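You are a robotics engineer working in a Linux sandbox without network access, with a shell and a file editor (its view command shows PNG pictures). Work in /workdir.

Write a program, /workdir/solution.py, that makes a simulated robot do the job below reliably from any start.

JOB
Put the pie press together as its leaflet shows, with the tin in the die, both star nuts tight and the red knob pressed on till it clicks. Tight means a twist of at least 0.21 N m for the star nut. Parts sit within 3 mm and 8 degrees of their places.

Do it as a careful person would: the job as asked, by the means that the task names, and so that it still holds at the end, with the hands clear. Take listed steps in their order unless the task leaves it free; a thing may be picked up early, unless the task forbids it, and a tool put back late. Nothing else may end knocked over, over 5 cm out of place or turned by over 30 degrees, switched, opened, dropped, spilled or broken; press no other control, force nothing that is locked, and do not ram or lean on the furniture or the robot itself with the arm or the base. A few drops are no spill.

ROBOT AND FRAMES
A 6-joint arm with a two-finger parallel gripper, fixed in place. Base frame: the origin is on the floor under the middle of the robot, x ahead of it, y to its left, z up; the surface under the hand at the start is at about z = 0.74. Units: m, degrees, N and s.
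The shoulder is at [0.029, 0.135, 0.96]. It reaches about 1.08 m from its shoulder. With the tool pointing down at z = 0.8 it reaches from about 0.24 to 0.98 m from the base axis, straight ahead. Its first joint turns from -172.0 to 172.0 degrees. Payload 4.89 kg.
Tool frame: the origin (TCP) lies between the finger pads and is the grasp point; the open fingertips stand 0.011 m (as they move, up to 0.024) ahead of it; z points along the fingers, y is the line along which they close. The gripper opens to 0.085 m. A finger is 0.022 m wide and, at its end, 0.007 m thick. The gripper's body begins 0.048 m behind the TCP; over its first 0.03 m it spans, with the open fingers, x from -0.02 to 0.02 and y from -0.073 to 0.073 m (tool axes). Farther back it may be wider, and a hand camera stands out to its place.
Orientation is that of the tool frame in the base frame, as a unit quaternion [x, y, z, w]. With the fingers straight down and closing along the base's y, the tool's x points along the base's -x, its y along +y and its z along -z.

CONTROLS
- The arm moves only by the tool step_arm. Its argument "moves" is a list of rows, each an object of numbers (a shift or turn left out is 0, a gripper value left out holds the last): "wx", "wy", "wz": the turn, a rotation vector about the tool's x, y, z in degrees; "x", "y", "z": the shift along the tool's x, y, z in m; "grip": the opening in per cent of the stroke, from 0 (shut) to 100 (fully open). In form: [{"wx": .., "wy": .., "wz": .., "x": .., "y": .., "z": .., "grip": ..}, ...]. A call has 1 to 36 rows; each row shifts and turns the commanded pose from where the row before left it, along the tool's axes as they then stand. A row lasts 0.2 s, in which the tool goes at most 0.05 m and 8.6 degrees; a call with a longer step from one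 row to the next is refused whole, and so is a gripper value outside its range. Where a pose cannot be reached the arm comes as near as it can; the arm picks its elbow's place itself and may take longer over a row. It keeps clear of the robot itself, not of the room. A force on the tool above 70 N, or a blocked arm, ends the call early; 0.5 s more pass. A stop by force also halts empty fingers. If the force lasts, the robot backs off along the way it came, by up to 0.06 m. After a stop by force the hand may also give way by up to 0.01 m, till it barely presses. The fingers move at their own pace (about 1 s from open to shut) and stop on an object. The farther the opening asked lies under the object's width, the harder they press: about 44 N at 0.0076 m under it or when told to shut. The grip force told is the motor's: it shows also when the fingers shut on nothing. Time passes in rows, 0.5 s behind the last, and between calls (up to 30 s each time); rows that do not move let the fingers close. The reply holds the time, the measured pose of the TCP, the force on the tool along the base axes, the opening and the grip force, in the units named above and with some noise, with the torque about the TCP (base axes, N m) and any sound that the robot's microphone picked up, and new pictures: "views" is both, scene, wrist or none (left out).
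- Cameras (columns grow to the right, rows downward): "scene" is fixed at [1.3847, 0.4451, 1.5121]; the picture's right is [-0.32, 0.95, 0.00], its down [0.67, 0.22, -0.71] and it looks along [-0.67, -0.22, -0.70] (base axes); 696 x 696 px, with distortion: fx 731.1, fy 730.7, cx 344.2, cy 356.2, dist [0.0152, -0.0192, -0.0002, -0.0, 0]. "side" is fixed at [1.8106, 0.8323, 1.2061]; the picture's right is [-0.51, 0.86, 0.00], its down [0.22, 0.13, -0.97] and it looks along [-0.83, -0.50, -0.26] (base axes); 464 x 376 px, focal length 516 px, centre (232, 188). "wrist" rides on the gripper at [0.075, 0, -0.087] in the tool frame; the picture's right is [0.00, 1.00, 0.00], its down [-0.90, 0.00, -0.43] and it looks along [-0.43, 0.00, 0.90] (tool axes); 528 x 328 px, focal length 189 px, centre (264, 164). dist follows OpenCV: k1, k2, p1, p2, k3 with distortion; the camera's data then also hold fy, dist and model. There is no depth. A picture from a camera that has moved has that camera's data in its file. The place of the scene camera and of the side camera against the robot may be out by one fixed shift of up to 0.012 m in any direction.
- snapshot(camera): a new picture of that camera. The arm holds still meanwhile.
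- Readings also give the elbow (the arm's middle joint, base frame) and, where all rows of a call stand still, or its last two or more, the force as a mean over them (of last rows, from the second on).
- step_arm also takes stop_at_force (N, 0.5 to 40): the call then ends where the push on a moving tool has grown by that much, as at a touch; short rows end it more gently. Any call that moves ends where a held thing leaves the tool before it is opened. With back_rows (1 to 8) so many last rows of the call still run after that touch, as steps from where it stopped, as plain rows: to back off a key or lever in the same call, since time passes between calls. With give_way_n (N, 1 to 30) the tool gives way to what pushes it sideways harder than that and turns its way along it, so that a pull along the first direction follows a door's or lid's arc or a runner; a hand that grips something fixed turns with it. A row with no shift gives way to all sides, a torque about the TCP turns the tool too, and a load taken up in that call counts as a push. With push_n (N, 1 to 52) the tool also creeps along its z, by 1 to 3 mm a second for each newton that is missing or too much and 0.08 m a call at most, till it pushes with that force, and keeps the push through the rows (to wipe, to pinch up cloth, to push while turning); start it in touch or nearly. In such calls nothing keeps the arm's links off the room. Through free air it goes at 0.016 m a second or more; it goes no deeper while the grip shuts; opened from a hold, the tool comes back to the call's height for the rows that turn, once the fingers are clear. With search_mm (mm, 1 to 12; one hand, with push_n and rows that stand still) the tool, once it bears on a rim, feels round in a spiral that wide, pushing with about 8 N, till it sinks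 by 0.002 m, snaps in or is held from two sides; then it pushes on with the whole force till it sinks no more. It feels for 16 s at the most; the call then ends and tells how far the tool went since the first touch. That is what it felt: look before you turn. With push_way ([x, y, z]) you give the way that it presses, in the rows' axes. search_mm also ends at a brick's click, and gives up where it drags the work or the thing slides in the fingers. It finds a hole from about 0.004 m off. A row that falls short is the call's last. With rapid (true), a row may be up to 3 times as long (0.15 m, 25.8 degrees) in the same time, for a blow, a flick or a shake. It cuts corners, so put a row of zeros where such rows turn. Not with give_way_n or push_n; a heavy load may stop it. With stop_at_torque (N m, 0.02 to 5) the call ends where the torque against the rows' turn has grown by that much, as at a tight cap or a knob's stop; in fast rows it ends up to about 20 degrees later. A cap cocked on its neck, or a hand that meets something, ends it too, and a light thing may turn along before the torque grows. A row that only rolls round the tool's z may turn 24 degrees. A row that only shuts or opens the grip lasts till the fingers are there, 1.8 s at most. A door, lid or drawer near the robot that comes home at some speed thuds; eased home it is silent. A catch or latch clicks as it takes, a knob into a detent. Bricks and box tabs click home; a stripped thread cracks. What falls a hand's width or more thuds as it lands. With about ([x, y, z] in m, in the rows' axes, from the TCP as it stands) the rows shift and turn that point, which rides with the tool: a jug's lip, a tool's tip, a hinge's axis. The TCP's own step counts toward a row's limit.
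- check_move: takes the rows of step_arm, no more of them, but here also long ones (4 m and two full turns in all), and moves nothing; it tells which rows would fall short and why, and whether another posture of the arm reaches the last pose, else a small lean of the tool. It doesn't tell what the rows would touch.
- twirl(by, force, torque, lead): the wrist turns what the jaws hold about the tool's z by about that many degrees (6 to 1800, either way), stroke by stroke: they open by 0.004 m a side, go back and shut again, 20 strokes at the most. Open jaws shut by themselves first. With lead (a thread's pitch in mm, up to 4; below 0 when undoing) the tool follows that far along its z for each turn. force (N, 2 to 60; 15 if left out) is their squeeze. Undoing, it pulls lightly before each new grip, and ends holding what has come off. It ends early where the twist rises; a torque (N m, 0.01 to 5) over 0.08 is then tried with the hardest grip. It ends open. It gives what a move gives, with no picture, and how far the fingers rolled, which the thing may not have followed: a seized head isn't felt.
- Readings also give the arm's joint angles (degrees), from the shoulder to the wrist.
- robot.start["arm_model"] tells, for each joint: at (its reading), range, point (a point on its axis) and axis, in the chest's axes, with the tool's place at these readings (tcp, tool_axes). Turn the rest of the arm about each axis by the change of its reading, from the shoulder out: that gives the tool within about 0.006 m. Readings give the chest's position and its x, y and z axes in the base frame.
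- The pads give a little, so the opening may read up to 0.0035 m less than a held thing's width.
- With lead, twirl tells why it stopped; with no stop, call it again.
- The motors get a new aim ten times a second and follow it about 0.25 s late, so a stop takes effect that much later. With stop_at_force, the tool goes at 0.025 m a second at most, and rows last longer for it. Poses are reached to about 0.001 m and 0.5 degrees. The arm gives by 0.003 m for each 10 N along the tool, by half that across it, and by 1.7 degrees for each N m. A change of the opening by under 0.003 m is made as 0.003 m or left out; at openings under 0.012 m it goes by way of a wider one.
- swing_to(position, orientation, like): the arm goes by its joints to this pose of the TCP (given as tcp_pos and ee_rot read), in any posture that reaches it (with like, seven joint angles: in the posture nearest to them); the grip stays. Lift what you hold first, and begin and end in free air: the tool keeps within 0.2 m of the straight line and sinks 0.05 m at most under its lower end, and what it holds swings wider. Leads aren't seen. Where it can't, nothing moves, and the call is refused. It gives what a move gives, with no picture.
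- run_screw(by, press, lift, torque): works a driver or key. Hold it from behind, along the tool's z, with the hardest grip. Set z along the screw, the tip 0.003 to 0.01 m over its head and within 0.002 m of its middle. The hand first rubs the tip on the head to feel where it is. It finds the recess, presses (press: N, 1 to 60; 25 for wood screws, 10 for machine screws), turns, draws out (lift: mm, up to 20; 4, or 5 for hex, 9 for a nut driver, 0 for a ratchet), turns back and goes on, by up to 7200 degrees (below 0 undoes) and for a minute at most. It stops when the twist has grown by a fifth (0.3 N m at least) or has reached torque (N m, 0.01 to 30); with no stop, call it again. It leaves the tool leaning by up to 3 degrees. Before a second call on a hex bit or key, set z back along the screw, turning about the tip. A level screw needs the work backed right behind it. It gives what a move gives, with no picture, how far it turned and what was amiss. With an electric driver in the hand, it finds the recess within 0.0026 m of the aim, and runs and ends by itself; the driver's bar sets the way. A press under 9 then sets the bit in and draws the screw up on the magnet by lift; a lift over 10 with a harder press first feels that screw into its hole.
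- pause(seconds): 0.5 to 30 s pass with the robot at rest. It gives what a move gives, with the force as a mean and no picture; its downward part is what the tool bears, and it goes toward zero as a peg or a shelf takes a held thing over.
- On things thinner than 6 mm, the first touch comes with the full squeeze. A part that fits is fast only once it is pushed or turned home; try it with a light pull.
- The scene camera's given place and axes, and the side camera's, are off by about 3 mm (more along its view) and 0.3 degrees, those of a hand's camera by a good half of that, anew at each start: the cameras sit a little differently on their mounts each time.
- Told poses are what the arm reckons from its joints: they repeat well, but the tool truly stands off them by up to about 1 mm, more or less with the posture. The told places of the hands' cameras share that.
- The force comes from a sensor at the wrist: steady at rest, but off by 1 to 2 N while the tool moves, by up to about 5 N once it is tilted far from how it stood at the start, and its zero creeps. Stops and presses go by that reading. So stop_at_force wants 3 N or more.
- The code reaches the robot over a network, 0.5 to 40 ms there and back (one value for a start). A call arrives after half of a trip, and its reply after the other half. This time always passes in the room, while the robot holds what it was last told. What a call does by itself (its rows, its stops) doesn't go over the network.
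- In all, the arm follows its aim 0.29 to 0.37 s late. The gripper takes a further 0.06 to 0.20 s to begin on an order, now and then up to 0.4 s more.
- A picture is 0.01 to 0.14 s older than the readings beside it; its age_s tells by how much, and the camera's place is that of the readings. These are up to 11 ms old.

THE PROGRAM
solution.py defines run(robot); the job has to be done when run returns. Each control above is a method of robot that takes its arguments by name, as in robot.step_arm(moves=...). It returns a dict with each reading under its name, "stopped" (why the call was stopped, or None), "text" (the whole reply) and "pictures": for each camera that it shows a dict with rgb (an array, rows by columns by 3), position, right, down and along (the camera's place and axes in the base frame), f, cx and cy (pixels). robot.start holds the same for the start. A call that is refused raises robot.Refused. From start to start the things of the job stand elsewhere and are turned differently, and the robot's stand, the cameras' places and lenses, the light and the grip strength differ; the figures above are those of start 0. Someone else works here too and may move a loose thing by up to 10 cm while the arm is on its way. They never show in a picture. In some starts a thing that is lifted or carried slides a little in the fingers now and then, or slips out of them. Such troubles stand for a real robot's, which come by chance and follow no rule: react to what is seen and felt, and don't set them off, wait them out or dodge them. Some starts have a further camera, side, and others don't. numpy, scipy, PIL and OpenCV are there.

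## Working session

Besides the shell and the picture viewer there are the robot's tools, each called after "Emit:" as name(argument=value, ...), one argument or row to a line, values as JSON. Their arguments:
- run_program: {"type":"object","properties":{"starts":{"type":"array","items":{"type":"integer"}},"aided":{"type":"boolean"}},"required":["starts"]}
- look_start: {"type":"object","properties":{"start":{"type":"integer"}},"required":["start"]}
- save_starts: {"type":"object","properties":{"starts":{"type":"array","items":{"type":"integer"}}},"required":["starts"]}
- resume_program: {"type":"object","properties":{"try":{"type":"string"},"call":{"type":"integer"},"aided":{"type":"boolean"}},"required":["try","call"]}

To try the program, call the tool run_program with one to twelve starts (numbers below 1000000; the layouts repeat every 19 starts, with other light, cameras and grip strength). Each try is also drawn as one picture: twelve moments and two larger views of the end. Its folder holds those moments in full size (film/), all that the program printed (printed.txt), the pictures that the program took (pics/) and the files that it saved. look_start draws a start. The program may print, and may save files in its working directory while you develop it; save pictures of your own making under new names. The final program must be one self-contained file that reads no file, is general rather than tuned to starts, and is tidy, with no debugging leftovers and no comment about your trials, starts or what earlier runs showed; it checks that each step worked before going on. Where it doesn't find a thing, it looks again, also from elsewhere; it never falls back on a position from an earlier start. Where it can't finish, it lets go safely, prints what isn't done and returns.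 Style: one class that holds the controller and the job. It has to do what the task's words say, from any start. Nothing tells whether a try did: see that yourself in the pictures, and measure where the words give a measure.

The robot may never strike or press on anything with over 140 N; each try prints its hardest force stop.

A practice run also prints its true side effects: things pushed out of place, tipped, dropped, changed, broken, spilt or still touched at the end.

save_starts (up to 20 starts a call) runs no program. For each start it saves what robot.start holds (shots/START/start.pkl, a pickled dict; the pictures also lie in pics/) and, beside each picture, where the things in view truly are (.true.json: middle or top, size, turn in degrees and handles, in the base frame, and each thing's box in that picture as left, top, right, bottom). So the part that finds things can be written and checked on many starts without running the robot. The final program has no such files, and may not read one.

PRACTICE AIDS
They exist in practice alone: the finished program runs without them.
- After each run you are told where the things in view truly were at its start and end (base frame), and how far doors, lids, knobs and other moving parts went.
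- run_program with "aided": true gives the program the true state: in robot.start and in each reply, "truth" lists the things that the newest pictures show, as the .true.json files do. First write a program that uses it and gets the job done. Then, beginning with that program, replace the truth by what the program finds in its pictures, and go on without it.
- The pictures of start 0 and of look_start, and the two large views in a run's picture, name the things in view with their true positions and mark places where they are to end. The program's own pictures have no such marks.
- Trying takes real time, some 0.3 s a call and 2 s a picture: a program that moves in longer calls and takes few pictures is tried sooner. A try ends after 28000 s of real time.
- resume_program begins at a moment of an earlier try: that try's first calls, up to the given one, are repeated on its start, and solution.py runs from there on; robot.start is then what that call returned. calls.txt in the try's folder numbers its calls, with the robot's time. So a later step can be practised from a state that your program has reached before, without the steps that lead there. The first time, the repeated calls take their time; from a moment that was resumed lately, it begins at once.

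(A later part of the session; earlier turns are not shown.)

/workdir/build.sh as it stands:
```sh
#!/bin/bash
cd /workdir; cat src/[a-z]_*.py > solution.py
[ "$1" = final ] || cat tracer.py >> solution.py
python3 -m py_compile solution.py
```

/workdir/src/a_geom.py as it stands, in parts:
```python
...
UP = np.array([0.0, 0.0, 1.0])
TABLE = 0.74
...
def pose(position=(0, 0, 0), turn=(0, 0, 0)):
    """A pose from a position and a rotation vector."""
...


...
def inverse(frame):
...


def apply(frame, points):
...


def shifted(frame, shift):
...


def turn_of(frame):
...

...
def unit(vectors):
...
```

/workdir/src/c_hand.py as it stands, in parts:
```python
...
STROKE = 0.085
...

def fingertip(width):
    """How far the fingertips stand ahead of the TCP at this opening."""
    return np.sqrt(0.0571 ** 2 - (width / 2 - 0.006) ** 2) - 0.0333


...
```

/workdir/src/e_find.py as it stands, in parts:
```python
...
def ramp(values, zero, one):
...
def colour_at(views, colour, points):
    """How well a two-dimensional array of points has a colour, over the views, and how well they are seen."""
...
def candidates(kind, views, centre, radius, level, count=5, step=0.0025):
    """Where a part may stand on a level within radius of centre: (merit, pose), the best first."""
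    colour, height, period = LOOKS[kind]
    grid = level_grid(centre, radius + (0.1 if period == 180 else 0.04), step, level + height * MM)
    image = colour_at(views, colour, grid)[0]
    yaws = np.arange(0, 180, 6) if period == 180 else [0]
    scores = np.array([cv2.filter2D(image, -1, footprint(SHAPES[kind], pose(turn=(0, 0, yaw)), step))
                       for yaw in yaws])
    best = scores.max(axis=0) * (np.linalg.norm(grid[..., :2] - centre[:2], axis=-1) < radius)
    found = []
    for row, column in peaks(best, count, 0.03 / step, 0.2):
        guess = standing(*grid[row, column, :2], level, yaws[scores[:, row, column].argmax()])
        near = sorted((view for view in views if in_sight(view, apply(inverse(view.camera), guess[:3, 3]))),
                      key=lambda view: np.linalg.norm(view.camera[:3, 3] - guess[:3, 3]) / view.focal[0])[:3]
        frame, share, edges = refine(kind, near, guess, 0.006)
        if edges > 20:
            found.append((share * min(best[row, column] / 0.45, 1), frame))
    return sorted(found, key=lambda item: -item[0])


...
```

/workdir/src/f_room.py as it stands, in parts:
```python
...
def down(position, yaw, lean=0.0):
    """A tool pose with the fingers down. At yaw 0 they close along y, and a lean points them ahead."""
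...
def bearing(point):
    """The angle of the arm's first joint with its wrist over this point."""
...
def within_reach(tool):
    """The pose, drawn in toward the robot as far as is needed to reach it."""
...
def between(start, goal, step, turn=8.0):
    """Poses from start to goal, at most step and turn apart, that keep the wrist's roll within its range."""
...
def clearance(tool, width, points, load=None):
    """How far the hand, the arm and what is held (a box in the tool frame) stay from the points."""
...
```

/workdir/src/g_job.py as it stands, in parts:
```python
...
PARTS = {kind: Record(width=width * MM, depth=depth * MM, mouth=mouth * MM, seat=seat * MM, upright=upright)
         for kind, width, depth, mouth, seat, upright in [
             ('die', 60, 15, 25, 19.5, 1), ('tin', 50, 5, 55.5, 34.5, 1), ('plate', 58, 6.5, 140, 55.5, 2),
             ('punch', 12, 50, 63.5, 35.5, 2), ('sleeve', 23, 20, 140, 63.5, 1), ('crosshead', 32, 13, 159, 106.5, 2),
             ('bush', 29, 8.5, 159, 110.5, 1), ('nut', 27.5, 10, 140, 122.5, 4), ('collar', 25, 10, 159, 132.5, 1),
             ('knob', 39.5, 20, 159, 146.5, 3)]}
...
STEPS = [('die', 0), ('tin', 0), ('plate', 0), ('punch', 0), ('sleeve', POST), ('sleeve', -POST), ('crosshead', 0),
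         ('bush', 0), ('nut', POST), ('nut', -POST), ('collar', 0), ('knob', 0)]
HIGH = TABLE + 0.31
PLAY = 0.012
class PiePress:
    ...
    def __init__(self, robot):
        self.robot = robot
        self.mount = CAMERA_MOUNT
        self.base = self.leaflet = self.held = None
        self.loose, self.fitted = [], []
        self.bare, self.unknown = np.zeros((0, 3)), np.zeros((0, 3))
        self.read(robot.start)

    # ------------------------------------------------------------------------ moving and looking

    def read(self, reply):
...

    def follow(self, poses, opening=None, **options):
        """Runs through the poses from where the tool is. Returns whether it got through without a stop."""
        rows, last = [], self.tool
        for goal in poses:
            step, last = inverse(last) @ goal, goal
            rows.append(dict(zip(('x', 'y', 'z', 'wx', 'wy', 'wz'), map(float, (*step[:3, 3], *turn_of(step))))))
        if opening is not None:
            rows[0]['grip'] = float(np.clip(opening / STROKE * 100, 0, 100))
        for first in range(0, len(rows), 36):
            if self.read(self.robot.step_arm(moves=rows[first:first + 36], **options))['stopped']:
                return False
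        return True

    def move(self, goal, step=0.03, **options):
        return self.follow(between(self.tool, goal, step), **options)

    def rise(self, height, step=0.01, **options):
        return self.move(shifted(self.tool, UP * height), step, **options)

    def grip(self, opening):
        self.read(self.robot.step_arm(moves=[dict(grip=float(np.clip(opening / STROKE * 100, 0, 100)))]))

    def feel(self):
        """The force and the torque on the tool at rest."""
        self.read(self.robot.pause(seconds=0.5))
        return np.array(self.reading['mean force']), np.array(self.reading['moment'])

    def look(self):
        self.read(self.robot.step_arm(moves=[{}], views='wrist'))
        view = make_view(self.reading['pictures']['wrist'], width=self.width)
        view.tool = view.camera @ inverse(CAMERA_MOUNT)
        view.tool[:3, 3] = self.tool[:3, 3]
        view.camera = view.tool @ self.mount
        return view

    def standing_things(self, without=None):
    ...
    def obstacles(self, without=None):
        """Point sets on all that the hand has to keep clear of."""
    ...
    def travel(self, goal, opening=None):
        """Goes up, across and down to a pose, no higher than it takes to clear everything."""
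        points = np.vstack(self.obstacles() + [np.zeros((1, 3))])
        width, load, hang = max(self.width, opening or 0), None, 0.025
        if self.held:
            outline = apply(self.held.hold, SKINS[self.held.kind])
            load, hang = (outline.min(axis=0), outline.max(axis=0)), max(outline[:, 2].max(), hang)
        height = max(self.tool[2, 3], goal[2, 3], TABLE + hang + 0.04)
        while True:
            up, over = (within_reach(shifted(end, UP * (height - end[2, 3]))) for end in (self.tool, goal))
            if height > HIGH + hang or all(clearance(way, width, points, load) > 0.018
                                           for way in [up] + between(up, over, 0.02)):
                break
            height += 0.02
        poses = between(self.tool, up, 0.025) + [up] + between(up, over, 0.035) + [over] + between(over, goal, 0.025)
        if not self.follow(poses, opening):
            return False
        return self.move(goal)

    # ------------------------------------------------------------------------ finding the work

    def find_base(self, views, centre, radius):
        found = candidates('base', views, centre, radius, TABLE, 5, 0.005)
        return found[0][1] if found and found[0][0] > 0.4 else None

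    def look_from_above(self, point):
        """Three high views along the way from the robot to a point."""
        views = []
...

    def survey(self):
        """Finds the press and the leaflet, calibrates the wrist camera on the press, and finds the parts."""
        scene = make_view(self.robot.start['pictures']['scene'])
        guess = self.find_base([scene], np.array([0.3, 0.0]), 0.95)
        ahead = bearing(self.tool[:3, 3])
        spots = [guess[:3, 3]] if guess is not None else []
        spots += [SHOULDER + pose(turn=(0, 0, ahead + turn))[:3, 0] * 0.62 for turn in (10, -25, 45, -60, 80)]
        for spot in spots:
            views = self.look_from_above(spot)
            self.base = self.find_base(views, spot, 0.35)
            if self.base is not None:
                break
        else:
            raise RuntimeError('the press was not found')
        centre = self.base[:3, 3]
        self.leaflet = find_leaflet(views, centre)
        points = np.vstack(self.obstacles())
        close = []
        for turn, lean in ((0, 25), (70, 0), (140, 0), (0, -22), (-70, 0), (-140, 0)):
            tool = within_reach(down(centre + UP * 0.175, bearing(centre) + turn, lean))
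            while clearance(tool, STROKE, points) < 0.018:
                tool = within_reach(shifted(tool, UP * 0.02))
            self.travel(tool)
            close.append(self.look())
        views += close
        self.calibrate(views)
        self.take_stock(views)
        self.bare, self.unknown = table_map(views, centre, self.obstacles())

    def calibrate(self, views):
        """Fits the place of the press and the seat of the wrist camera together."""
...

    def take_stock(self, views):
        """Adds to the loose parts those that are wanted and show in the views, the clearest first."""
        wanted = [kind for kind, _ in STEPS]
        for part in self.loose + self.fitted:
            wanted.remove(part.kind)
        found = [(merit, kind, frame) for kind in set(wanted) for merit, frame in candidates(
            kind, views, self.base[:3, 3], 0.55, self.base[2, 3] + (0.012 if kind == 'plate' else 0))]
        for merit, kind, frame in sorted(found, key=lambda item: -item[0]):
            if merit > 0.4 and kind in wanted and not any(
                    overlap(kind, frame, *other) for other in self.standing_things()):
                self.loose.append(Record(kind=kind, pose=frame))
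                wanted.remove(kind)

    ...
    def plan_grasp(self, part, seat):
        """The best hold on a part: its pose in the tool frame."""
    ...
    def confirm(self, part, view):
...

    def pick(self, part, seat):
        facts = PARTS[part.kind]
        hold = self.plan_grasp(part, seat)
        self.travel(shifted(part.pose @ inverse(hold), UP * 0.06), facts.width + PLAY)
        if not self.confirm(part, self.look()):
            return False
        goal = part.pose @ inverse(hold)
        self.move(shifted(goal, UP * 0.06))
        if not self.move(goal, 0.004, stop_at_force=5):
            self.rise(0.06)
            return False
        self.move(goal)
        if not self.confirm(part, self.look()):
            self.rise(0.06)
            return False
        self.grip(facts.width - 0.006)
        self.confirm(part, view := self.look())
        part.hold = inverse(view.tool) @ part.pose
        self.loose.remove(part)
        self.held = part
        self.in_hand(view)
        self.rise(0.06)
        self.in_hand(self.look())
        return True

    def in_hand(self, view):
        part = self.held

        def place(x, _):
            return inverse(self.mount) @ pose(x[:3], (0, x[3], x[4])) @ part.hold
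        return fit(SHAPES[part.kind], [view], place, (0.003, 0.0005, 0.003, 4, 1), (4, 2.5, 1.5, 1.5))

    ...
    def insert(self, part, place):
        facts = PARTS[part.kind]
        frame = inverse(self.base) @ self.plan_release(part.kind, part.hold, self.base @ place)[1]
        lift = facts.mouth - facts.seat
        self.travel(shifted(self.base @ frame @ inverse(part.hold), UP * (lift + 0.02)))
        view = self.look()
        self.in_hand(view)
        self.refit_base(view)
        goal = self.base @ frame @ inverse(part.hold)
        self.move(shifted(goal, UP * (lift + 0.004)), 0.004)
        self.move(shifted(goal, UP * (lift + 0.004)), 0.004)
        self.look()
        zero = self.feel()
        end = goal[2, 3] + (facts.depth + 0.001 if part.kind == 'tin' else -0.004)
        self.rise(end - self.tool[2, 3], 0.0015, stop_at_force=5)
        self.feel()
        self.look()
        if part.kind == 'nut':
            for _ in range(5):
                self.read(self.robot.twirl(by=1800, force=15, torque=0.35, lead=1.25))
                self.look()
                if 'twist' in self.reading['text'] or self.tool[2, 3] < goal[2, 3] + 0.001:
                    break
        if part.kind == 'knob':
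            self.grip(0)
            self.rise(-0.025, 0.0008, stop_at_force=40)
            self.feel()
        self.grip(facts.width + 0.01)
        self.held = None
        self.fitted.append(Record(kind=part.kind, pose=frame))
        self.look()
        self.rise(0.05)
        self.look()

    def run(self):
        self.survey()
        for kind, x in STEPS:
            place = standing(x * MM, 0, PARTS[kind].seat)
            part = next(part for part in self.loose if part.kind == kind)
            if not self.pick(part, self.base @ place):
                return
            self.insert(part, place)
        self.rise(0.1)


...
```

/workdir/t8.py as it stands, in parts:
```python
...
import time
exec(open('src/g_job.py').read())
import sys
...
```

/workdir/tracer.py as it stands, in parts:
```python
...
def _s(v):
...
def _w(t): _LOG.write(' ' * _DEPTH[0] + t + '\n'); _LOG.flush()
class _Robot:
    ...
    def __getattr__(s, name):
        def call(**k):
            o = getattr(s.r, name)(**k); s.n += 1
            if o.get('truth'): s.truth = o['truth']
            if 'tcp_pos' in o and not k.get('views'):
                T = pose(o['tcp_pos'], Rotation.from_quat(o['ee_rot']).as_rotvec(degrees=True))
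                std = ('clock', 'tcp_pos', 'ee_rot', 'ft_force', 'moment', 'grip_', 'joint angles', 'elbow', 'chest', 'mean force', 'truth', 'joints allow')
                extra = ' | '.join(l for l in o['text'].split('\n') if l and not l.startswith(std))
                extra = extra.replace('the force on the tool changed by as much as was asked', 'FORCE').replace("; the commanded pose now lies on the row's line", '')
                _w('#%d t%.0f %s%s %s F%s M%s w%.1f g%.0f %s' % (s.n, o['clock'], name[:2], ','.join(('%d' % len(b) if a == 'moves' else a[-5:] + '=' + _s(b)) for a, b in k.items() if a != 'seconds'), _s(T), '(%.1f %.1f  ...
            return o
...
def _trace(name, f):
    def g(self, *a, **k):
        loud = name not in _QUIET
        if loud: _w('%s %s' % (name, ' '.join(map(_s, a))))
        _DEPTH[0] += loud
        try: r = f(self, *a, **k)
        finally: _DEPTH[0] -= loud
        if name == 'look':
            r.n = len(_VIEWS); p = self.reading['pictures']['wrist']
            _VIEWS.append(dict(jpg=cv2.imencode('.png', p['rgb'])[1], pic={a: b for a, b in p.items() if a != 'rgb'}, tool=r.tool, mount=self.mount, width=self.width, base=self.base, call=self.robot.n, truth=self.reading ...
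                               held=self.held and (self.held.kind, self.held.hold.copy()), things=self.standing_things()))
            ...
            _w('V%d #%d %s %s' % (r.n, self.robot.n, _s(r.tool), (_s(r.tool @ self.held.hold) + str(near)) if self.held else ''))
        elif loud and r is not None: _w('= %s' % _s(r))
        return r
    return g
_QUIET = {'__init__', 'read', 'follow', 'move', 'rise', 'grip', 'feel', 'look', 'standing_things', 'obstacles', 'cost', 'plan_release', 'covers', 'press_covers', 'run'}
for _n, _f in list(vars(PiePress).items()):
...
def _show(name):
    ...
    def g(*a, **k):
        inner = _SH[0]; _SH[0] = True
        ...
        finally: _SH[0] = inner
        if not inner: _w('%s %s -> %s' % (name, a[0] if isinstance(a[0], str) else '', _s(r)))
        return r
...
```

```bash
cd /workdir
python3 - <<'E'
s=open('src/g_job.py').read()
old=s[s.index("    def follow("):s.index("    def grip(")]
new='''    def follow(self, poses, opening=None, **options):
        """Runs through the poses from the present aim. Returns whether it got through without a stop."""
        for first in range(0, len(poses), 36):
            rows = []
            for goal in poses[first:first + 36]:
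                step, self.aim = inverse(self.aim) @ goal, goal
                rows.append(dict(zip(('x', 'y', 'z', 'wx', 'wy', 'wz'), map(float, (*step[:3, 3], *turn_of(step))))))
            if opening is not None:
                rows[0]['grip'] = per_cent(opening)
            if self.read(self.robot.step_arm(moves=rows, **options))['stopped']:
                return False
        return True

    def glide(self, poses, opening=None):
        """A move through free air, after which the aim is checked against the measured pose."""
        done = self.follow(poses, opening)
        miss = inverse(self.aim) @ self.tool
        trust = 0.4 if done and np.linalg.norm(miss[:3, 3]) < 0.002 and np.linalg.norm(turn_of(miss)) < 1 else 1
        self.aim = self.aim @ pose(miss[:3, 3] * trust, turn_of(miss) * trust)
        return done

    def move(self, goal, step=0.02):
        return self.glide(between(self.aim, goal, step))

    def rise(self, height):
        return self.move(within_reach(shifted(self.aim, UP * height)), 0.01)

    def lower(self, level, step, force=5):
        """Sinks till the TCP is at this level. Returns whether it touched something first."""
        if self.follow(between(self.aim, shifted(self.aim, UP * (level - self.aim[2, 3])), step), stop_at_force=force):
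            return False
        self.aim = shifted(self.aim, UP * (self.tool[2, 3] - self.aim[2, 3]))
        return True

'''
s=s.replace(old,new)
s=s.replace("dict(grip=float(np.clip(opening / STROKE * 100, 0, 100)))","dict(grip=per_cent(opening))")
s=s.replace("        self.read(robot.start)\n","        self.read(robot.start)\n        self.aim = self.tool\n")
old=s[s.index("        height = max(self.tool[2, 3], goal"):s.index("    # ------------------------------------------------------------------------ finding the work")]
new='''        height = max(self.aim[2, 3], goal[2, 3], TABLE + hang + 0.04)
        while True:
            up, over = (within_reach(shifted(end, UP * (height - end[2, 3]))) for end in (self.aim, goal))
            if height > HIGH + hang or all(clearance(way, width, points, load) > 0.018
                                           for way in [up] + between(up, over, 0.02)):
                break
            height += 0.02
        return self.glide(between(self.aim, up, 0.025) + between(up, over, 0.035) + between(over, goal, 0.025), opening)

'''
s=s.replace(old,new)
old=s[s.index("    def pick("):s.index("    def in_hand(")]
new='''    def look_for(self, kind, point):
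        """Looks round a point, then over the whole table, till all parts of a kind are found again."""
        views = []
        for turn, lean, height in ((0, 0, 0.17), (70, 0, 0.2), (-70, 0, 0.2)):
            views.append(self.look_over(point + UP * height, turn, lean))
            self.take_stock(views)
            if kind not in self.missing():
                return

    def pick(self, part, seat):
        facts = PARTS[part.kind]
        hold = self.plan_grasp(part, seat)
        self.travel(shifted(part.pose @ inverse(hold), UP * 0.06), facts.width + PLAY)
        if not self.confirm(part, self.look()):
            return False
        goal = part.pose @ inverse(hold)
        self.move(shifted(goal, UP * 0.052))
        if self.lower(goal[2, 3], 0.004) or not self.confirm(part, self.look()):
            self.rise(0.06)
            return False
        self.grip(facts.width - 0.006)
        self.confirm(part, view := self.look())
        part.hold = inverse(view.tool) @ part.pose
        self.loose = [other for other in self.loose if other is not part]
        self.held = part
        self.in_hand(view)
        self.rise(0.06)
        self.in_hand(self.look())
        return True

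'''
s=s.replace(old,new)
old=s[s.index("        points = np.vstack(self.obstacles())\n        close"):s.index("        self.calibrate(views)")]
new='''        views += [self.look_over(centre + UP * 0.175, turn, lean)
                  for turn, lean in ((0, 25), (70, 0), (140, 0), (0, -22), (-70, 0), (-140, 0))]
'''
s=s.replace(old,new)
s=s.replace('''    def survey(self):''','''    def look_over(self, point, turn, lean):
        """A view with the open hand at a point, or as far above it as is safe."""
        tool, points = within_reach(down(point, bearing(point) + turn, lean)), np.vstack(self.obstacles())
        while clearance(tool, STROKE, points) < 0.018:
            tool = within_reach(shifted(tool, UP * 0.02))
        self.travel(tool, STROKE)
        return self.look()

    def survey(self):''')
s=s.replace('''    def take_stock(self, views):''','''    def missing(self):
        kinds = [kind for kind, _ in STEPS]
        for part in self.loose + self.fitted + ([self.held] if self.held else []):
            kinds.remove(part.kind)
        return kinds

    def take_stock(self, views):''')
s=s.replace('''        wanted = [kind for kind, _ in STEPS]
        for part in self.loose + self.fitted:
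            wanted.remove(part.kind)
''','''        wanted = self.missing()
''')
old=s[s.index("        self.move(shifted(goal, UP * (lift + 0.004)), 0.004)"):s.index("        self.feel()\n        self.look()\n        if part.kind == 'nut'")]
new='''        self.move(shifted(goal, UP * (lift + 0.004)), 0.004)
        self.look()
        zero = self.feel()
        self.lower(goal[2, 3] - 0.004, 0.0015)
'''
s=s.replace(old,new)
s=s.replace("lead=1.25))\n","lead=1.25))\n                self.aim = self.tool\n")
s=s.replace("self.rise(-0.025, 0.0008, stop_at_force=40)","self.lower(self.aim[2, 3] - 0.025, 0.0008, 40)")
old=s[s.index("            part = next(part for"):s.index("            self.insert(part, place)")]
new='''            while not self.pick(part := next(part for part in self.loose if part.kind == kind), self.base @ place):
                self.loose = [other for other in self.loose if other is not part]
                self.look_for(kind, part.pose[:3, 3])
'''
s=s.replace(old,new)
s=s.replace("19.5, 1), ('tin', 50, 5, 55.5, 34.5, 1), ('plate', 58, 6.5, 140, 55.5, 2)","19, 1), ('tin', 50, 5, 55, 33.7, 1), ('plate', 58, 6.5, 140, 55, 2)").replace("63.5, 35.5, 2), ('sleeve', 23, 20, 140, 63.5, 1)","63, 34.7, 2), ('sleeve', 23, 20, 140, 63, 1)")
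open('src/g_job.py','w').write(s)
s=open('src/c_hand.py').read()
s=s.replace("def fingertip(","def per_cent(opening):\n    return float(np.clip(opening / STROKE * 100, 0, 100))\n\n\ndef fingertip(")
open('src/c_hand.py','w').write(s)
s=open('src/e_find.py').read()
s=s.replace('''            found.append((share * min(best[row, column] / 0.45, 1), frame))''','''            rim = apply(frame, SHAPES[kind].edges[SHAPES[kind].edges[:, 2] < 0.007, :3])
            around = rim + 0.012 * unit((rim - frame[:3, 3]) * (1, 1, 0))
            on_wood = ramp(colour_at(near, 'wood', around[None])[0].mean(), 0.1, 0.35)
            found.append((share * min(best[row, column] / 0.45, 1) * (0.6 + 0.4 * on_wood), frame))''')
open('src/e_find.py','w').write(s)
s=open('tracer.py').read()
s=s.replace("'follow', 'move',","'follow', 'glide', 'lower', 'missing', 'move',")
s=s.replace("_s(T), '(%.1f","_s(T), '(%.1f").replace("if not inner: _w('%s %s -> %s' % (name, a[0] if isinstance(a[0], str) else '', _s(r)))","if not inner: _w('%s %s -> %s' % (name, a[0] if isinstance(a[0], str) else '', _s(r[:3] if name == 'candidates' else r)))")
s=s.replace("_QUIET = {","_QUIET = {'confirm', 'in_hand', 'refit_base', 'look_over', ")
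s=s.replace("elif loud and r is not None:","elif loud and r is not None and name != 'travel':")
open('tracer.py','w').write(s)
E
./build.sh
```

```text
(no output)
```

Emit:
run_program(
  starts=[1],
  aided=true,
)

```text
start 1: the program ran to its end; ended at 579 s after 299 calls; force stops 0; side effects: none; picture: runs/009_start1/film.png
truly, at the start (base frame, m): pie press base middle [0.669, 0.185, 0.81], turned -177.0 degrees; bottom die middle [0.645, 0.053, 0.758], turned 78.0 degrees; party pie tin middle [0.848, 0.04, 0.751], turned 79.0 degrees; crimping plate middle [0.802, 0.312, 0.756], turned -170.0 degrees; top punch middle [0.457, 0.044, 0.802], turned -55.0 degrees; crosshead middle [0.581, 0.341, 0.748], turned 179.0 degrees; guide bush middle [0.712, 0.393, 0.751], turned 150.0 degrees; stop collar middle [0.561, 0.092, 0.746], turned 132.0 degrees; spacer sleeve middle [0.806, 0.107, 0.761], turned -48.0 degrees; spacer sleeve middle [0.871, 0.135, 0.761], turned -65.0 degrees; star nut middle [0.437, 0.376, 0.748], turned -127.0 degrees; star nut middle [0.512, 0.23, 0.748], turned 70.0 degrees; palm knob middle [0.634, 0.283, 0.757], turned 105.0 degrees; plate rest middle [0.802, 0.312, 0.746], turned -170.0 degrees; pie press leaflet middle [0.713, -0.124, 0.873], turned 178.0 degrees
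truly, at the end (base frame, m): pie press base middle [0.669, 0.185, 0.81], turned -177.0 degrees; bottom die middle [0.669, 0.185, 0.777], turned 51.0 degrees; party pie tin middle [0.669, 0.185, 0.784], turned 81.0 degrees; crimping plate middle [0.669, 0.185, 0.799], turned -177.0 degrees; top punch middle [0.669, 0.185, 0.837], turned -39.0 degrees; crosshead middle [0.669, 0.185, 0.854], turned -177.0 degrees; guide bush middle [0.67, 0.186, 0.861], turned 154.0 degrees; stop collar middle [0.67, 0.186, 0.878], turned 119.0 degrees; spacer sleeve middle [0.74, 0.188, 0.824], turned -45.0 degrees; spacer sleeve middle [0.597, 0.181, 0.825], turned -64.0 degrees; star nut middle [0.597, 0.181, 0.877], turned 28.0 degrees; star nut middle [0.74, 0.189, 0.877], turned -86.0 degrees; palm knob middle [0.669, 0.185, 0.904], turned 151.0 degrees; plate rest middle [0.802, 0.312, 0.746], turned -170.0 degrees; pie press leaflet middle [0.713, -0.124, 0.873], turned 178.0 degrees
truly, parts that move: white pastry box lid flap turns from 90 (shut) to 0 (open) degrees: 0 at the start, 0 to 0 on the way, 0 at the end; white pastry box lid turns from 90 (shut) to 0 (open) degrees: 0 at the start, 0 to 0 on the way, 0 at the end; white pastry box right lid wing turns from 90 (shut) to 0 (open) degrees: 0 at the start, 0 to 0 on the way, 0 at the end; white pastry box left lid wing turns from 90 (shut) to 0 (open) degrees: 0 at the start, 0 to 0 on the way, 0 at the end
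```

```bash
cd /workdir && awk '/^insert sleeve/{p=1} /^insert/{q=1} /^pick/{q=0} p&&q' runs/009_start1/log.txt | grep -v "^ travel\|fit  ->\|^ V[0-9]* #[0-9]* <[^>]*> $" | cut -c1-420; tail -1 runs/009_start1/log.txt
```

```text
insert sleeve <72.0 0.0 63.0 y0.0 t0.0>
  #113 t209 st8 <739.5 188.6 946.2 h3.3 l0.4> F(0.0 0.1 0.2) M(-0.01 -0.02 0.00) w23.7 g37 
 V49 #114 <739.6 188.5 946.1 h3.1 l0.2> <739.8 188.6 899.9 y3.3 t0.1>[('sleeve', [0.74, 0.189, 0.922], 0.9, -45.0, 0)]
 refine base -> (<668.9 184.9 739.7 y3.0 t0.0> 0.8527 226)
 #115 t212 st5 <740.2 188.6 929.8 h3.2 l0.1> F(-0.1 -0.2 0.4) M(0.02 -0.02 0.01) w23.7 g37 
 V50 #116 <740.2 188.6 929.8 h3.1 l0.2> <740.4 188.7 883.6 y3.3 t0.1>[('sleeve', [0.74, 0.189, 0.905], 0.884, -45.0, 0)]
 #117 t214 pa <740.2 188.5 929.8 h3.1 l0.1> F(-0.1 -0.1 0.4) M(0.04 0.01 0.01) w23.7 g37 
 #118 t221 st36,force=5 <740.6 188.5 876.1 h3.1 l0.1> F(0.2 0.0 0.8) M(0.00 0.02 0.01) w23.7 g37 
 #119 t226 st21,force=5 <740.2 188.2 848.4 h3.2 l0.2> F(-0.6 -0.1 1.2) M(0.02 -0.03 0.01) w23.7 g37 stopped in row 21: FORCE, as far along as the tool got
 #120 t227 pa <740.2 188.2 848.7 h3.1 l0.2> F(-0.7 0.1 1.2) M(0.01 -0.03 0.01) w23.7 g36 
 V51 #121 <740.2 188.2 848.7 h3.2 l0.2> <740.3 188.3 802.5 y3.3 t0.0>[('sleeve', [0.74, 0.189, 0.824], 0.803, -45.0, 0)]
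 #122 t230 st1 <740.2 188.2 848.6 h2.6 l0.2> F(-0.4 0.0 0.1) M(0.01 -0.07 0.01) w32.8 g0 
 #124 t232 st6 <740.3 188.3 898.4 h2.6 l0.2> F(0.2 0.0 0.2) M(0.00 0.01 -0.01) w32.8 g0 
insert sleeve <-72.0 0.0 63.0 y0.0 t0.0>
  #135 t253 st14 <597.2 180.5 945.4 h2.7 l0.1> F(-0.1 0.0 0.3) M(0.01 -0.02 0.03) w23.7 g30 
 V58 #136 <597.2 180.4 945.2 h2.7 l0.2> <596.3 180.4 898.6 y3.0 t0.1>[('sleeve', [0.596, 0.181, 0.92], 0.899, -63.0, 0)]
 refine base -> (<669.5 184.8 739.7 y3.1 t0.0> 0.875 194)
 #137 t255 st4 <598.1 180.8 929.4 h2.7 l0.4> F(-0.2 0.2 0.5) M(-0.01 -0.04 0.02) w23.7 g29 
 V59 #138 <598.1 180.8 929.5 h2.7 l0.4> <597.6 180.9 882.9 y3.0 t0.3>[('sleeve', [0.597, 0.181, 0.904], 0.883, -63.0, 0)]
 #139 t257 pa <598.1 180.8 929.5 h2.7 l0.4> F(-0.1 0.1 0.4) M(0.01 -0.03 0.02) w23.7 g29 
 #140 t265 st36,force=5 <598.0 180.7 875.7 h2.7 l0.4> F(0.3 0.4 0.3) M(-0.03 0.04 0.01) w23.7 g30 
 #141 t270 st21,force=5 <598.1 180.8 846.7 h2.7 l0.4> F(0.0 0.7 1.3) M(-0.09 0.02 0.02) w23.7 g29 stopped in row 21: FORCE, as far along as the tool got
 #142 t271 pa <598.1 180.8 847.3 h2.7 l0.4> F(0.0 0.4 2.4) M(-0.05 0.05 0.01) w23.7 g29 
 V60 #143 <598.1 180.8 847.3 h2.7 l0.4> <597.6 180.9 800.7 y3.0 t0.4>[('sleeve', [0.597, 0.181, 0.822], 0.801, -63.0, 0)]
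 #144 t273 st1 <598.9 181.0 846.5 h2.7 l0.4> F(0.2 0.4 1.0) M(-0.04 0.00 0.01) w33.1 g0 
 #146 t276 st6 <598.1 180.6 896.1 h2.7 l0.4> F(0.1 0.0 -0.4) M(0.01 0.01 -0.01) w33.1 g0 
insert crosshead <0.0 0.0 106.5 y0.0 t0.0>
  #157 t295 st12 <669.7 184.1 943.8 h3.2 l0.4> F(-0.2 -0.2 -2.1) M(0.03 -0.03 0.00) w32.0 g30 
 V67 #158 <669.6 184.3 944.0 h3.2 l0.4> <669.5 184.3 918.5 y3.0 t0.1>[('crosshead', [0.669, 0.185, 0.927], 0.919, -177.0, 0)]
 refine base -> (<668.7 184.6 739.7 y3.1 t0.0> 0.8587 195)
 #159 t298 st4 <668.8 184.4 928.4 h3.2 l0.4> F(0.3 0.2 -1.7) M(-0.03 0.03 0.01) w32.0 g29 
 V68 #160 <668.8 184.5 928.2 h3.2 l0.4> <668.7 184.5 902.7 y3.0 t0.2>[('crosshead', [0.668, 0.185, 0.911], 0.903, -177.0, 0)]
 #161 t300 pa <668.8 184.5 928.3 h3.2 l0.4> F(0.2 0.0 -1.8) M(-0.03 0.03 0.01) w32.0 g29 
 #162 t308 st36,force=5 <668.9 185.2 874.6 h3.2 l0.4> F(-0.2 0.2 -1.6) M(-0.05 -0.02 0.01) w32.0 g30 
 #163 t309 st5,force=5 <669.1 185.1 871.3 h3.2 l0.3> F(-0.4 0.2 -1.4) M(-0.03 -0.08 0.01) w32.0 g30 stopped in row 5: FORCE, as far along as the tool got
 #164 t310 pa <669.2 185.1 871.5 h3.2 l0.4> F(-0.3 0.3 -1.6) M(-0.03 -0.05 0.01) w32.0 g29 
 V69 #165 <669.2 185.1 871.5 h3.2 l0.4> <669.1 185.1 846.0 y3.0 t0.2>[('crosshead', [0.669, 0.186, 0.854], 0.846, -177.0, 0)]
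 #166 t313 st1 <669.1 185.1 871.5 h3.2 l0.4> F(-0.3 0.2 -0.1) M(0.00 -0.05 0.01) w42.4 g0 
 #168 t316 st6 <669.1 185.1 921.3 h3.2 l0.3> F(-0.1 0.0 -0.1) M(0.01 -0.02 -0.01) w42.4 g0 
insert bush <0.0 0.0 110.5 y0.0 t0.0>
  #179 t337 st13 <668.3 185.5 956.3 h93.2 l0.3> F(0.3 0.4 -0.7) M(-0.05 0.03 0.01) w29.6 g37 
 V76 #180 <668.3 185.8 956.2 h93.2 l0.3> <668.2 185.1 919.1 y3.0 t0.1>[('bush', [0.668, 0.185, 0.931], 0.919, 153.0, 0)]
 refine base -> (<668.7 185.1 739.7 y3.0 t0.0> 0.8022 207)
 #181 t340 st5 <668.3 186.8 940.7 h93.2 l0.3> F(0.1 -0.1 -0.1) M(0.02 0.00 0.02) w29.6 g37 
 V77 #182 <668.3 186.8 940.9 h93.2 l0.3> <668.2 186.1 903.8 y3.0 t0.1>[('bush', [0.668, 0.186, 0.915], 0.904, 153.0, 0)]
 #183 t342 pa <668.3 186.8 940.8 h93.2 l0.3> F(0.3 -0.1 -0.1) M(0.03 0.04 0.01) w29.6 g37 
 #184 t350 st36,force=5 <668.9 186.4 886.8 h93.2 l0.3> F(0.8 -0.3 1.6) M(0.04 0.06 0.01) w29.6 g36 
 #185 t351 st2,force=5 <668.9 186.4 886.9 h93.2 l0.3> F(0.7 -0.2 1.4) M(0.03 0.06 0.01) w29.6 g37 stopped in row 2: FORCE, as far along as the tool got
 #186 t352 pa <668.9 186.4 886.9 h93.2 l0.3> F(0.8 -0.2 1.1) M(0.02 0.10 0.01) w29.6 g36 
 V78 #187 <668.9 186.4 886.9 h93.2 l0.3> <668.8 185.7 849.8 y3.0 t0.1>[('bush', [0.669, 0.186, 0.861], 0.85, 153.0, 0)]
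 #188 t354 st1 <668.9 186.4 886.9 h93.2 l0.3> F(0.8 -0.2 0.8) M(0.02 0.09 0.01) w38.7 g0 
 #190 t357 st6 <668.4 186.4 936.7 h93.2 l0.3> F(0.1 0.0 -0.4) M(-0.01 0.02 -0.01) w38.7 g0 
insert nut <72.0 0.0 122.5 y0.0 t0.0>
  #201 t378 st13 <741.1 188.5 930.2 h3.7 l0.3> F(-0.2 0.3 0.6) M(-0.04 -0.04 0.02) w32.0 g34 
 V85 #202 <740.9 188.4 930.1 h3.6 l0.3> <740.7 188.5 900.5 y122.9 t0.1>[('nut', [0.74, 0.189, 0.909], 0.901, 63.0, 0)]
 refine base -> (<665.7 184.7 739.7 y3.0 t0.0> 0.7901 176)
 #203 t380 st5 <738.3 187.9 913.7 h3.7 l0.2> F(0.7 0.3 -0.1) M(-0.05 0.08 0.02) w32.0 g34 
 V86 #204 <738.2 187.9 913.6 h3.6 l0.3> <738.0 188.1 884.0 y122.9 t0.1>[('nut', [0.738, 0.188, 0.892], 0.884, 63.0, 0)]
 #205 t382 pa <738.2 187.9 913.7 h3.7 l0.2> F(0.6 0.3 0.1) M(-0.04 0.06 0.01) w32.0 g34 
 #206 t384 st18,force=5 <738.4 188.0 909.4 h3.7 l0.2> F(0.1 -0.2 1.2) M(0.02 -0.02 0.01) w32.0 g35 stopped in row 6: FORCE, as far along as the tool got
 #207 t385 pa <738.3 188.0 909.4 h3.7 l0.2> F(-0.0 -0.2 0.8) M(0.02 -0.02 0.01) w32.0 g34 
 V87 #208 <738.4 188.0 909.4 h3.6 l0.3> <738.2 188.2 879.8 y122.9 t0.1>[('nut', [0.738, 0.188, 0.888], 0.88, 63.0, 0)]
 #209 t409 twby=1800,force=15,orque=0.35,lead=1.25 <738.9 187.0 909.1 h33.4 l0.5> F(1.1 0.6 1.5) M(-0.07 0.11 -0.01) w0.0 g27 fingers rolled: 150.0 | strokes: 2 | stopped: the grip shut on nothing
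 V88 #210 <739.0 186.9 909.1 h33.3 l0.6> <738.7 187.0 879.5 y152.7 t0.3>[('nut', [0.74, 0.189, 0.877], 0.869, -86.0, 0)]
 #211 t412 twby=1800,force=15,orque=0.35,lead=1.25 <739.0 186.9 909.1 h33.4 l0.5> F(1.0 0.6 0.9) M(-0.09 0.13 -0.01) w0.0 g26 fingers rolled: 0.0 | strokes: 0 | stopped: the jaws are shut, and hold nothing
 V89 #212 <739.0 186.9 909.1 h33.3 l0.6> <738.7 187.0 879.5 y152.7 t0.3>[('nut', [0.74, 0.189, 0.877], 0.869, -86.0, 0)]
 #213 t415 twby=1800,force=15,orque=0.35,lead=1.25 <739.0 186.9 909.1 h33.4 l0.5> F(1.0 0.6 0.9) M(-0.08 0.12 -0.01) w0.0 g26 fingers rolled: 0.0 | strokes: 0 | stopped: the jaws are shut, and hold nothing
 V90 #214 <739.0 186.9 909.1 h33.3 l0.6> <738.7 187.0 879.5 y152.7 t0.3>[('nut', [0.74, 0.189, 0.877], 0.869, -86.0, 0)]
 #215 t418 twby=1800,force=15,orque=0.35,lead=1.25 <739.0 186.9 909.1 h33.4 l0.5> F(1.0 0.6 0.8) M(-0.05 0.12 -0.02) w0.0 g27 fingers rolled: 0.0 | strokes: 0 | stopped: the jaws are shut, and hold nothing
 V91 #216 <739.0 186.9 909.1 h33.3 l0.6> <738.7 187.0 879.5 y152.7 t0.3>[('nut', [0.74, 0.189, 0.877], 0.869, -86.0, 0)]
 #217 t421 twby=1800,force=15,orque=0.35,lead=1.25 <739.0 186.9 909.1 h33.4 l0.5> F(1.0 0.6 0.9) M(-0.10 0.13 -0.01) w0.0 g27 fingers rolled: 0.0 | strokes: 0 | stopped: the jaws are shut, and hold nothing
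 V92 #218 <739.0 186.9 909.1 h33.3 l0.6> <738.7 187.0 879.5 y152.7 t0.3>[('nut', [0.74, 0.189, 0.877], 0.869, -86.0, 0)]
 #219 t424 st1 <739.0 187.0 909.1 h33.4 l0.5> F(0.7 0.8 0.8) M(-0.13 0.08 -0.01) w38.0 g0 
 #221 t426 st6 <738.7 186.9 958.7 h33.4 l0.5> F(0.2 -0.2 -0.2) M(0.02 0.02 -0.02) w38.0 g0 
insert nut <-72.0 0.0 122.5 y0.0 t0.0>
  #232 t446 st13 <593.6 180.9 928.7 h2.1 l0.3> F(-0.3 0.5 0.0) M(-0.08 -0.06 0.00) w32.0 g34 
 V99 #233 <593.5 181.1 928.8 h2.1 l0.2> <593.1 180.9 900.1 y63.2 t0.1>[('nut', [0.593, 0.181, 0.908], 0.9, -179.0, 0)]
 refine base -> (<669.5 185.0 739.7 y3.1 t0.0> 0.8068 121)
 #234 t449 st5 <597.9 181.2 912.4 h2.1 l0.3> F(-0.1 -0.1 0.3) M(0.00 -0.02 0.01) w32.0 g34 
 V100 #235 <597.9 181.2 912.4 h2.1 l0.2> <597.5 181.0 883.7 y63.2 t0.1>[('nut', [0.598, 0.182, 0.892], 0.884, -179.0, 0)]
 #236 t451 pa <597.9 181.2 912.4 h2.1 l0.2> F(0.1 -0.1 0.4) M(-0.01 0.02 0.01) w32.0 g33 
 #237 t453 st18,force=5 <598.0 181.2 907.0 h2.1 l0.3> F(-0.8 -0.4 0.8) M(0.01 -0.04 0.01) w32.0 g33 stopped in row 7: FORCE, as far along as the tool got
 #238 t454 pa <598.1 181.3 907.2 h2.1 l0.2> F(-0.4 -0.3 0.6) M(-0.01 -0.02 0.00) w32.0 g34 
 V101 #239 <598.1 181.3 907.2 h2.1 l0.2> <597.7 181.1 878.5 y63.2 t0.1>[('nut', [0.598, 0.182, 0.887], 0.879, -179.0, 0)]
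 #240 t477 twby=1800,force=15,orque=0.35,lead=1.25 <597.4 179.2 909.1 h32.0 l0.5> F(0.2 0.4 1.1) M(-0.09 -0.01 -0.01) w0.0 g31 fingers rolled: 150.0 | strokes: 2 | stopped: the grip shut on nothing
 V102 #241 <597.4 179.2 909.1 h32.1 l0.5> <597.1 179.1 880.4 y93.1 t0.4>[('nut', [0.597, 0.181, 0.877], 0.869, 27.0, 0)]
 #242 t480 twby=1800,force=15,orque=0.35,lead=1.25 <597.4 179.2 909.1 h32.0 l0.5> F(0.1 0.6 0.3) M(-0.07 0.01 0.00) w0.0 g30 fingers rolled: 0.0 | strokes: 0 | stopped: the jaws are shut, and hold nothing
 V103 #243 <597.4 179.2 909.1 h32.1 l0.5> <597.1 179.1 880.4 y93.1 t0.4>[('nut', [0.597, 0.181, 0.877], 0.869, 27.0, 0)]
 #244 t484 twby=1800,force=15,orque=0.35,lead=1.25 <597.4 179.2 909.1 h32.0 l0.5> F(0.1 0.6 0.2) M(-0.08 -0.01 -0.01) w0.0 g31 fingers rolled: 0.0 | strokes: 0 | stopped: the jaws are shut, and hold nothing
 V104 #245 <597.4 179.2 909.1 h32.1 l0.5> <597.1 179.1 880.4 y93.1 t0.4>[('nut', [0.597, 0.181, 0.877], 0.869, 27.0, 0)]
 #246 t487 twby=1800,force=15,orque=0.35,lead=1.25 <597.4 179.2 909.1 h32.0 l0.5> F(0.1 0.6 0.3) M(-0.09 0.01 -0.01) w0.0 g31 fingers rolled: 0.0 | strokes: 0 | stopped: the jaws are shut, and hold nothing
 V105 #247 <597.4 179.2 909.1 h32.1 l0.5> <597.1 179.1 880.4 y93.1 t0.4>[('nut', [0.597, 0.181, 0.877], 0.869, 27.0, 0)]
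 #248 t490 twby=1800,force=15,orque=0.35,lead=1.25 <597.4 179.2 909.1 h32.0 l0.5> F(0.1 0.5 0.2) M(-0.07 -0.04 -0.01) w0.0 g31 fingers rolled: 0.0 | strokes: 0 | stopped: the jaws are shut, and hold nothing
 V106 #249 <597.4 179.2 909.1 h32.1 l0.5> <597.1 179.1 880.4 y93.1 t0.4>[('nut', [0.597, 0.181, 0.877], 0.869, 27.0, 0)]
 #250 t492 st1 <597.3 179.2 909.0 h32.0 l0.5> F(0.1 0.5 0.3) M(-0.03 -0.01 -0.01) w38.0 g0 
 #252 t495 st6 <597.2 179.8 958.8 h32.0 l0.3> F(0.5 0.0 -0.6) M(-0.01 0.04 -0.02) w38.0 g0 
insert collar <0.0 0.0 132.5 y0.0 t0.0>
  #263 t515 st11 <670.2 185.1 944.7 h3.1 l0.1> F(-0.1 0.0 0.4) M(-0.02 -0.04 0.00) w25.6 g33 
 V113 #264 <669.9 185.2 944.8 h3.1 l0.1> <669.6 185.3 919.1 y-12.1 t0.1>[('collar', [0.67, 0.186, 0.925], 0.919, 120.0, 0)]
 refine base -> (<668.8 184.6 739.7 y3.1 t0.0> 0.8226 232)
 #265 t517 st5 <669.2 184.3 928.4 h3.1 l0.1> F(0.2 0.1 0.9) M(-0.02 0.01 0.00) w25.6 g33 
 V114 #266 <669.3 184.3 928.4 h3.1 l0.1> <669.0 184.4 902.7 y-12.0 t0.1>[('collar', [0.669, 0.185, 0.909], 0.903, 120.0, 0)]
 #267 t519 pa <669.3 184.3 928.4 h3.1 l0.1> F(-0.0 0.1 0.9) M(-0.03 -0.03 0.00) w25.6 g33 
 #268 t525 st24,force=5 <669.9 184.3 897.4 h3.1 l0.1> F(-0.6 0.2 4.7) M(-0.03 -0.06 0.00) w25.6 g33 
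 #269 t526 pa <669.9 184.3 897.4 h3.1 l0.2> F(-0.4 0.2 4.5) M(-0.05 -0.06 0.01) w25.6 g32 
 V115 #270 <670.0 184.4 897.4 h3.1 l0.1> <669.8 184.5 871.7 y-12.0 t0.1>[('collar', [0.67, 0.185, 0.878], 0.872, 118.0, 1)]
 #271 t528 st1 <668.7 184.2 895.4 h3.1 l0.1> F(0.2 0.0 1.8) M(0.00 0.02 0.01) w35.2 g0 
 #273 t531 st6 <668.8 184.0 945.1 h3.1 l0.1> F(0.0 0.0 0.0) M(-0.01 -0.01 -0.02) w35.6 g0 
insert knob <0.0 0.0 146.5 y0.0 t0.0>
  #284 t551 st13 <668.7 184.0 955.9 h2.7 l0.1> F(0.0 0.2 -0.7) M(-0.05 0.00 0.00) w39.6 g22 
 V122 #285 <668.6 184.2 955.9 h2.7 l0.1> <668.4 184.2 918.6 y47.7 t0.0>[('knob', [0.668, 0.185, 0.936], 0.919, 153.0, 0)]
 refine base -> (<668.8 184.8 739.7 y3.1 t0.0> 0.9004 213)
 #286 t554 st4 <668.4 185.3 939.9 h3.2 l0.2> F(0.5 -0.3 0.5) M(0.02 0.05 0.00) w39.6 g22 
 V123 #287 <668.4 185.3 940.0 h3.2 l0.2> <668.2 185.3 902.7 y48.2 t0.1>[('knob', [0.668, 0.186, 0.921], 0.903, 153.0, 0)]
 #288 t556 pa <668.4 185.3 940.0 h3.2 l0.1> F(0.6 -0.1 0.6) M(-0.03 0.05 0.00) w39.6 g22 
 #289 t559 st14,force=5 <668.9 185.4 924.7 h3.2 l0.1> F(0.2 0.1 2.3) M(-0.02 0.01 0.01) w39.6 g23 stopped in row 14: FORCE, as far along as the tool got
 #290 t560 pa <668.8 185.4 924.7 h3.2 l0.1> F(0.2 0.1 1.7) M(-0.02 0.00 0.01) w39.6 g23 
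 V124 #291 <668.9 185.4 924.7 h3.2 l0.2> <668.7 185.4 887.4 y48.2 t0.0>[('knob', [0.669, 0.186, 0.905], 0.888, 153.0, 0)]
 #292 t562 st1 <668.8 185.4 924.8 h3.2 l0.1> F(0.2 0.1 1.3) M(-0.04 -0.02 0.01) w39.6 g36 
 #293 t570 st32,force=40 <671.0 185.0 916.7 h3.3 l0.7> F(-3.2 -1.6 37.0) M(0.01 -0.02 0.03) w39.3 g36 heard: snap
 #294 t571 pa <671.0 185.2 916.4 h3.2 l0.7> F(-2.9 -1.4 36.7) M(-0.03 0.02 0.00) w39.3 g35 
 #295 t573 st1 <671.1 185.1 916.8 h3.2 l0.7> F(-0.2 -0.2 0.7) M(0.01 -0.03 0.00) w49.7 g0 
 #297 t576 st6 <668.6 184.9 948.8 h3.2 l0.3> F(0.8 0.5 0.0) M(-0.08 0.09 -0.01) w49.7 g0 
#299 t579 st10 <668.2 184.8 1048.7 h3.2 l0.3> F(0.0 0.3 -0.5) M(-0.05 -0.02 -0.02) w49.7 g0 
END real 876 s
END real 876 s
```

View /workdir/runs/009_start1/film.png

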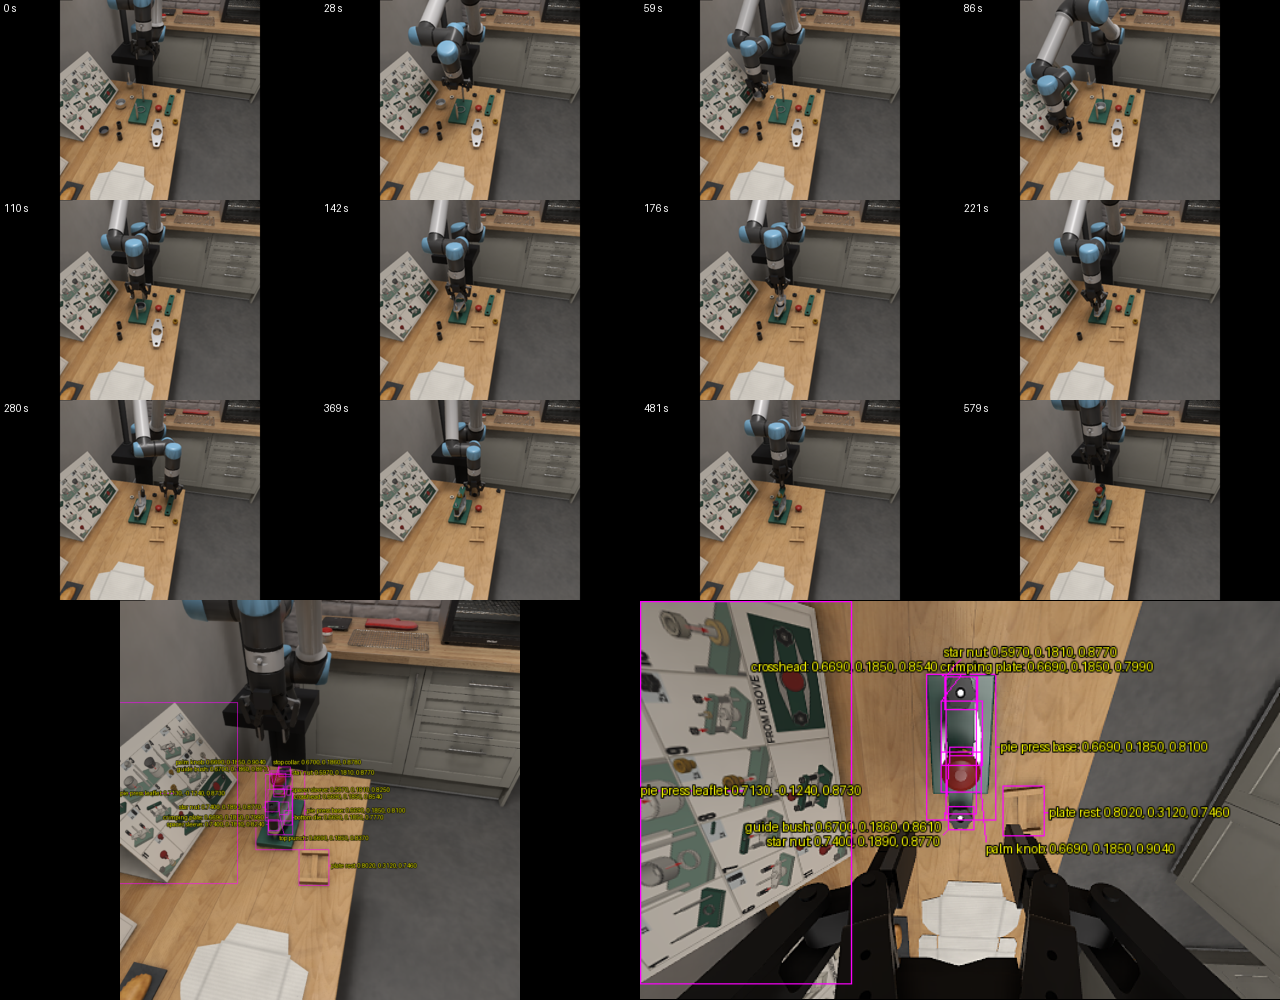

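```bash
cd /workdir
cat > exp.sh <<'E'
#!/bin/bash
# exp.sh file: solution = modules + tracer + experiment(job)
cd /workdir; cat src/[a-z]_*.py tracer.py $1 > solution.py; echo 'PiePress.run = experiment' >> solution.py; python3 -m py_compile solution.py
E
chmod +x exp.sh
cat > x1.py <<'E'
def experiment(j):
    r=j.robot
    def nut():
        j.look(); _w(str([(t['name'],t['centre'],t.get('foot_top_z'),t['yaw'],t.get('tilt')) for t in r.truth if t['name'] in('star nut','pie press base')]))
    j.lower(j.aim[2,3]-.018,.0015)
    j.read(r.step_arm(moves=[{}]*5,push_n=8,search_mm=3)); j.aim=j.tool; _w(j.reading['text']); j.feel(); nut()
    j.read(r.twirl(by=1800,force=15,torque=0.35,lead=1.25)); nut()
    j.read(r.twirl(by=1800,force=15,torque=0.35,lead=1.25)); nut()
E
./exp.sh x1.py
```

```text
(no output)
```

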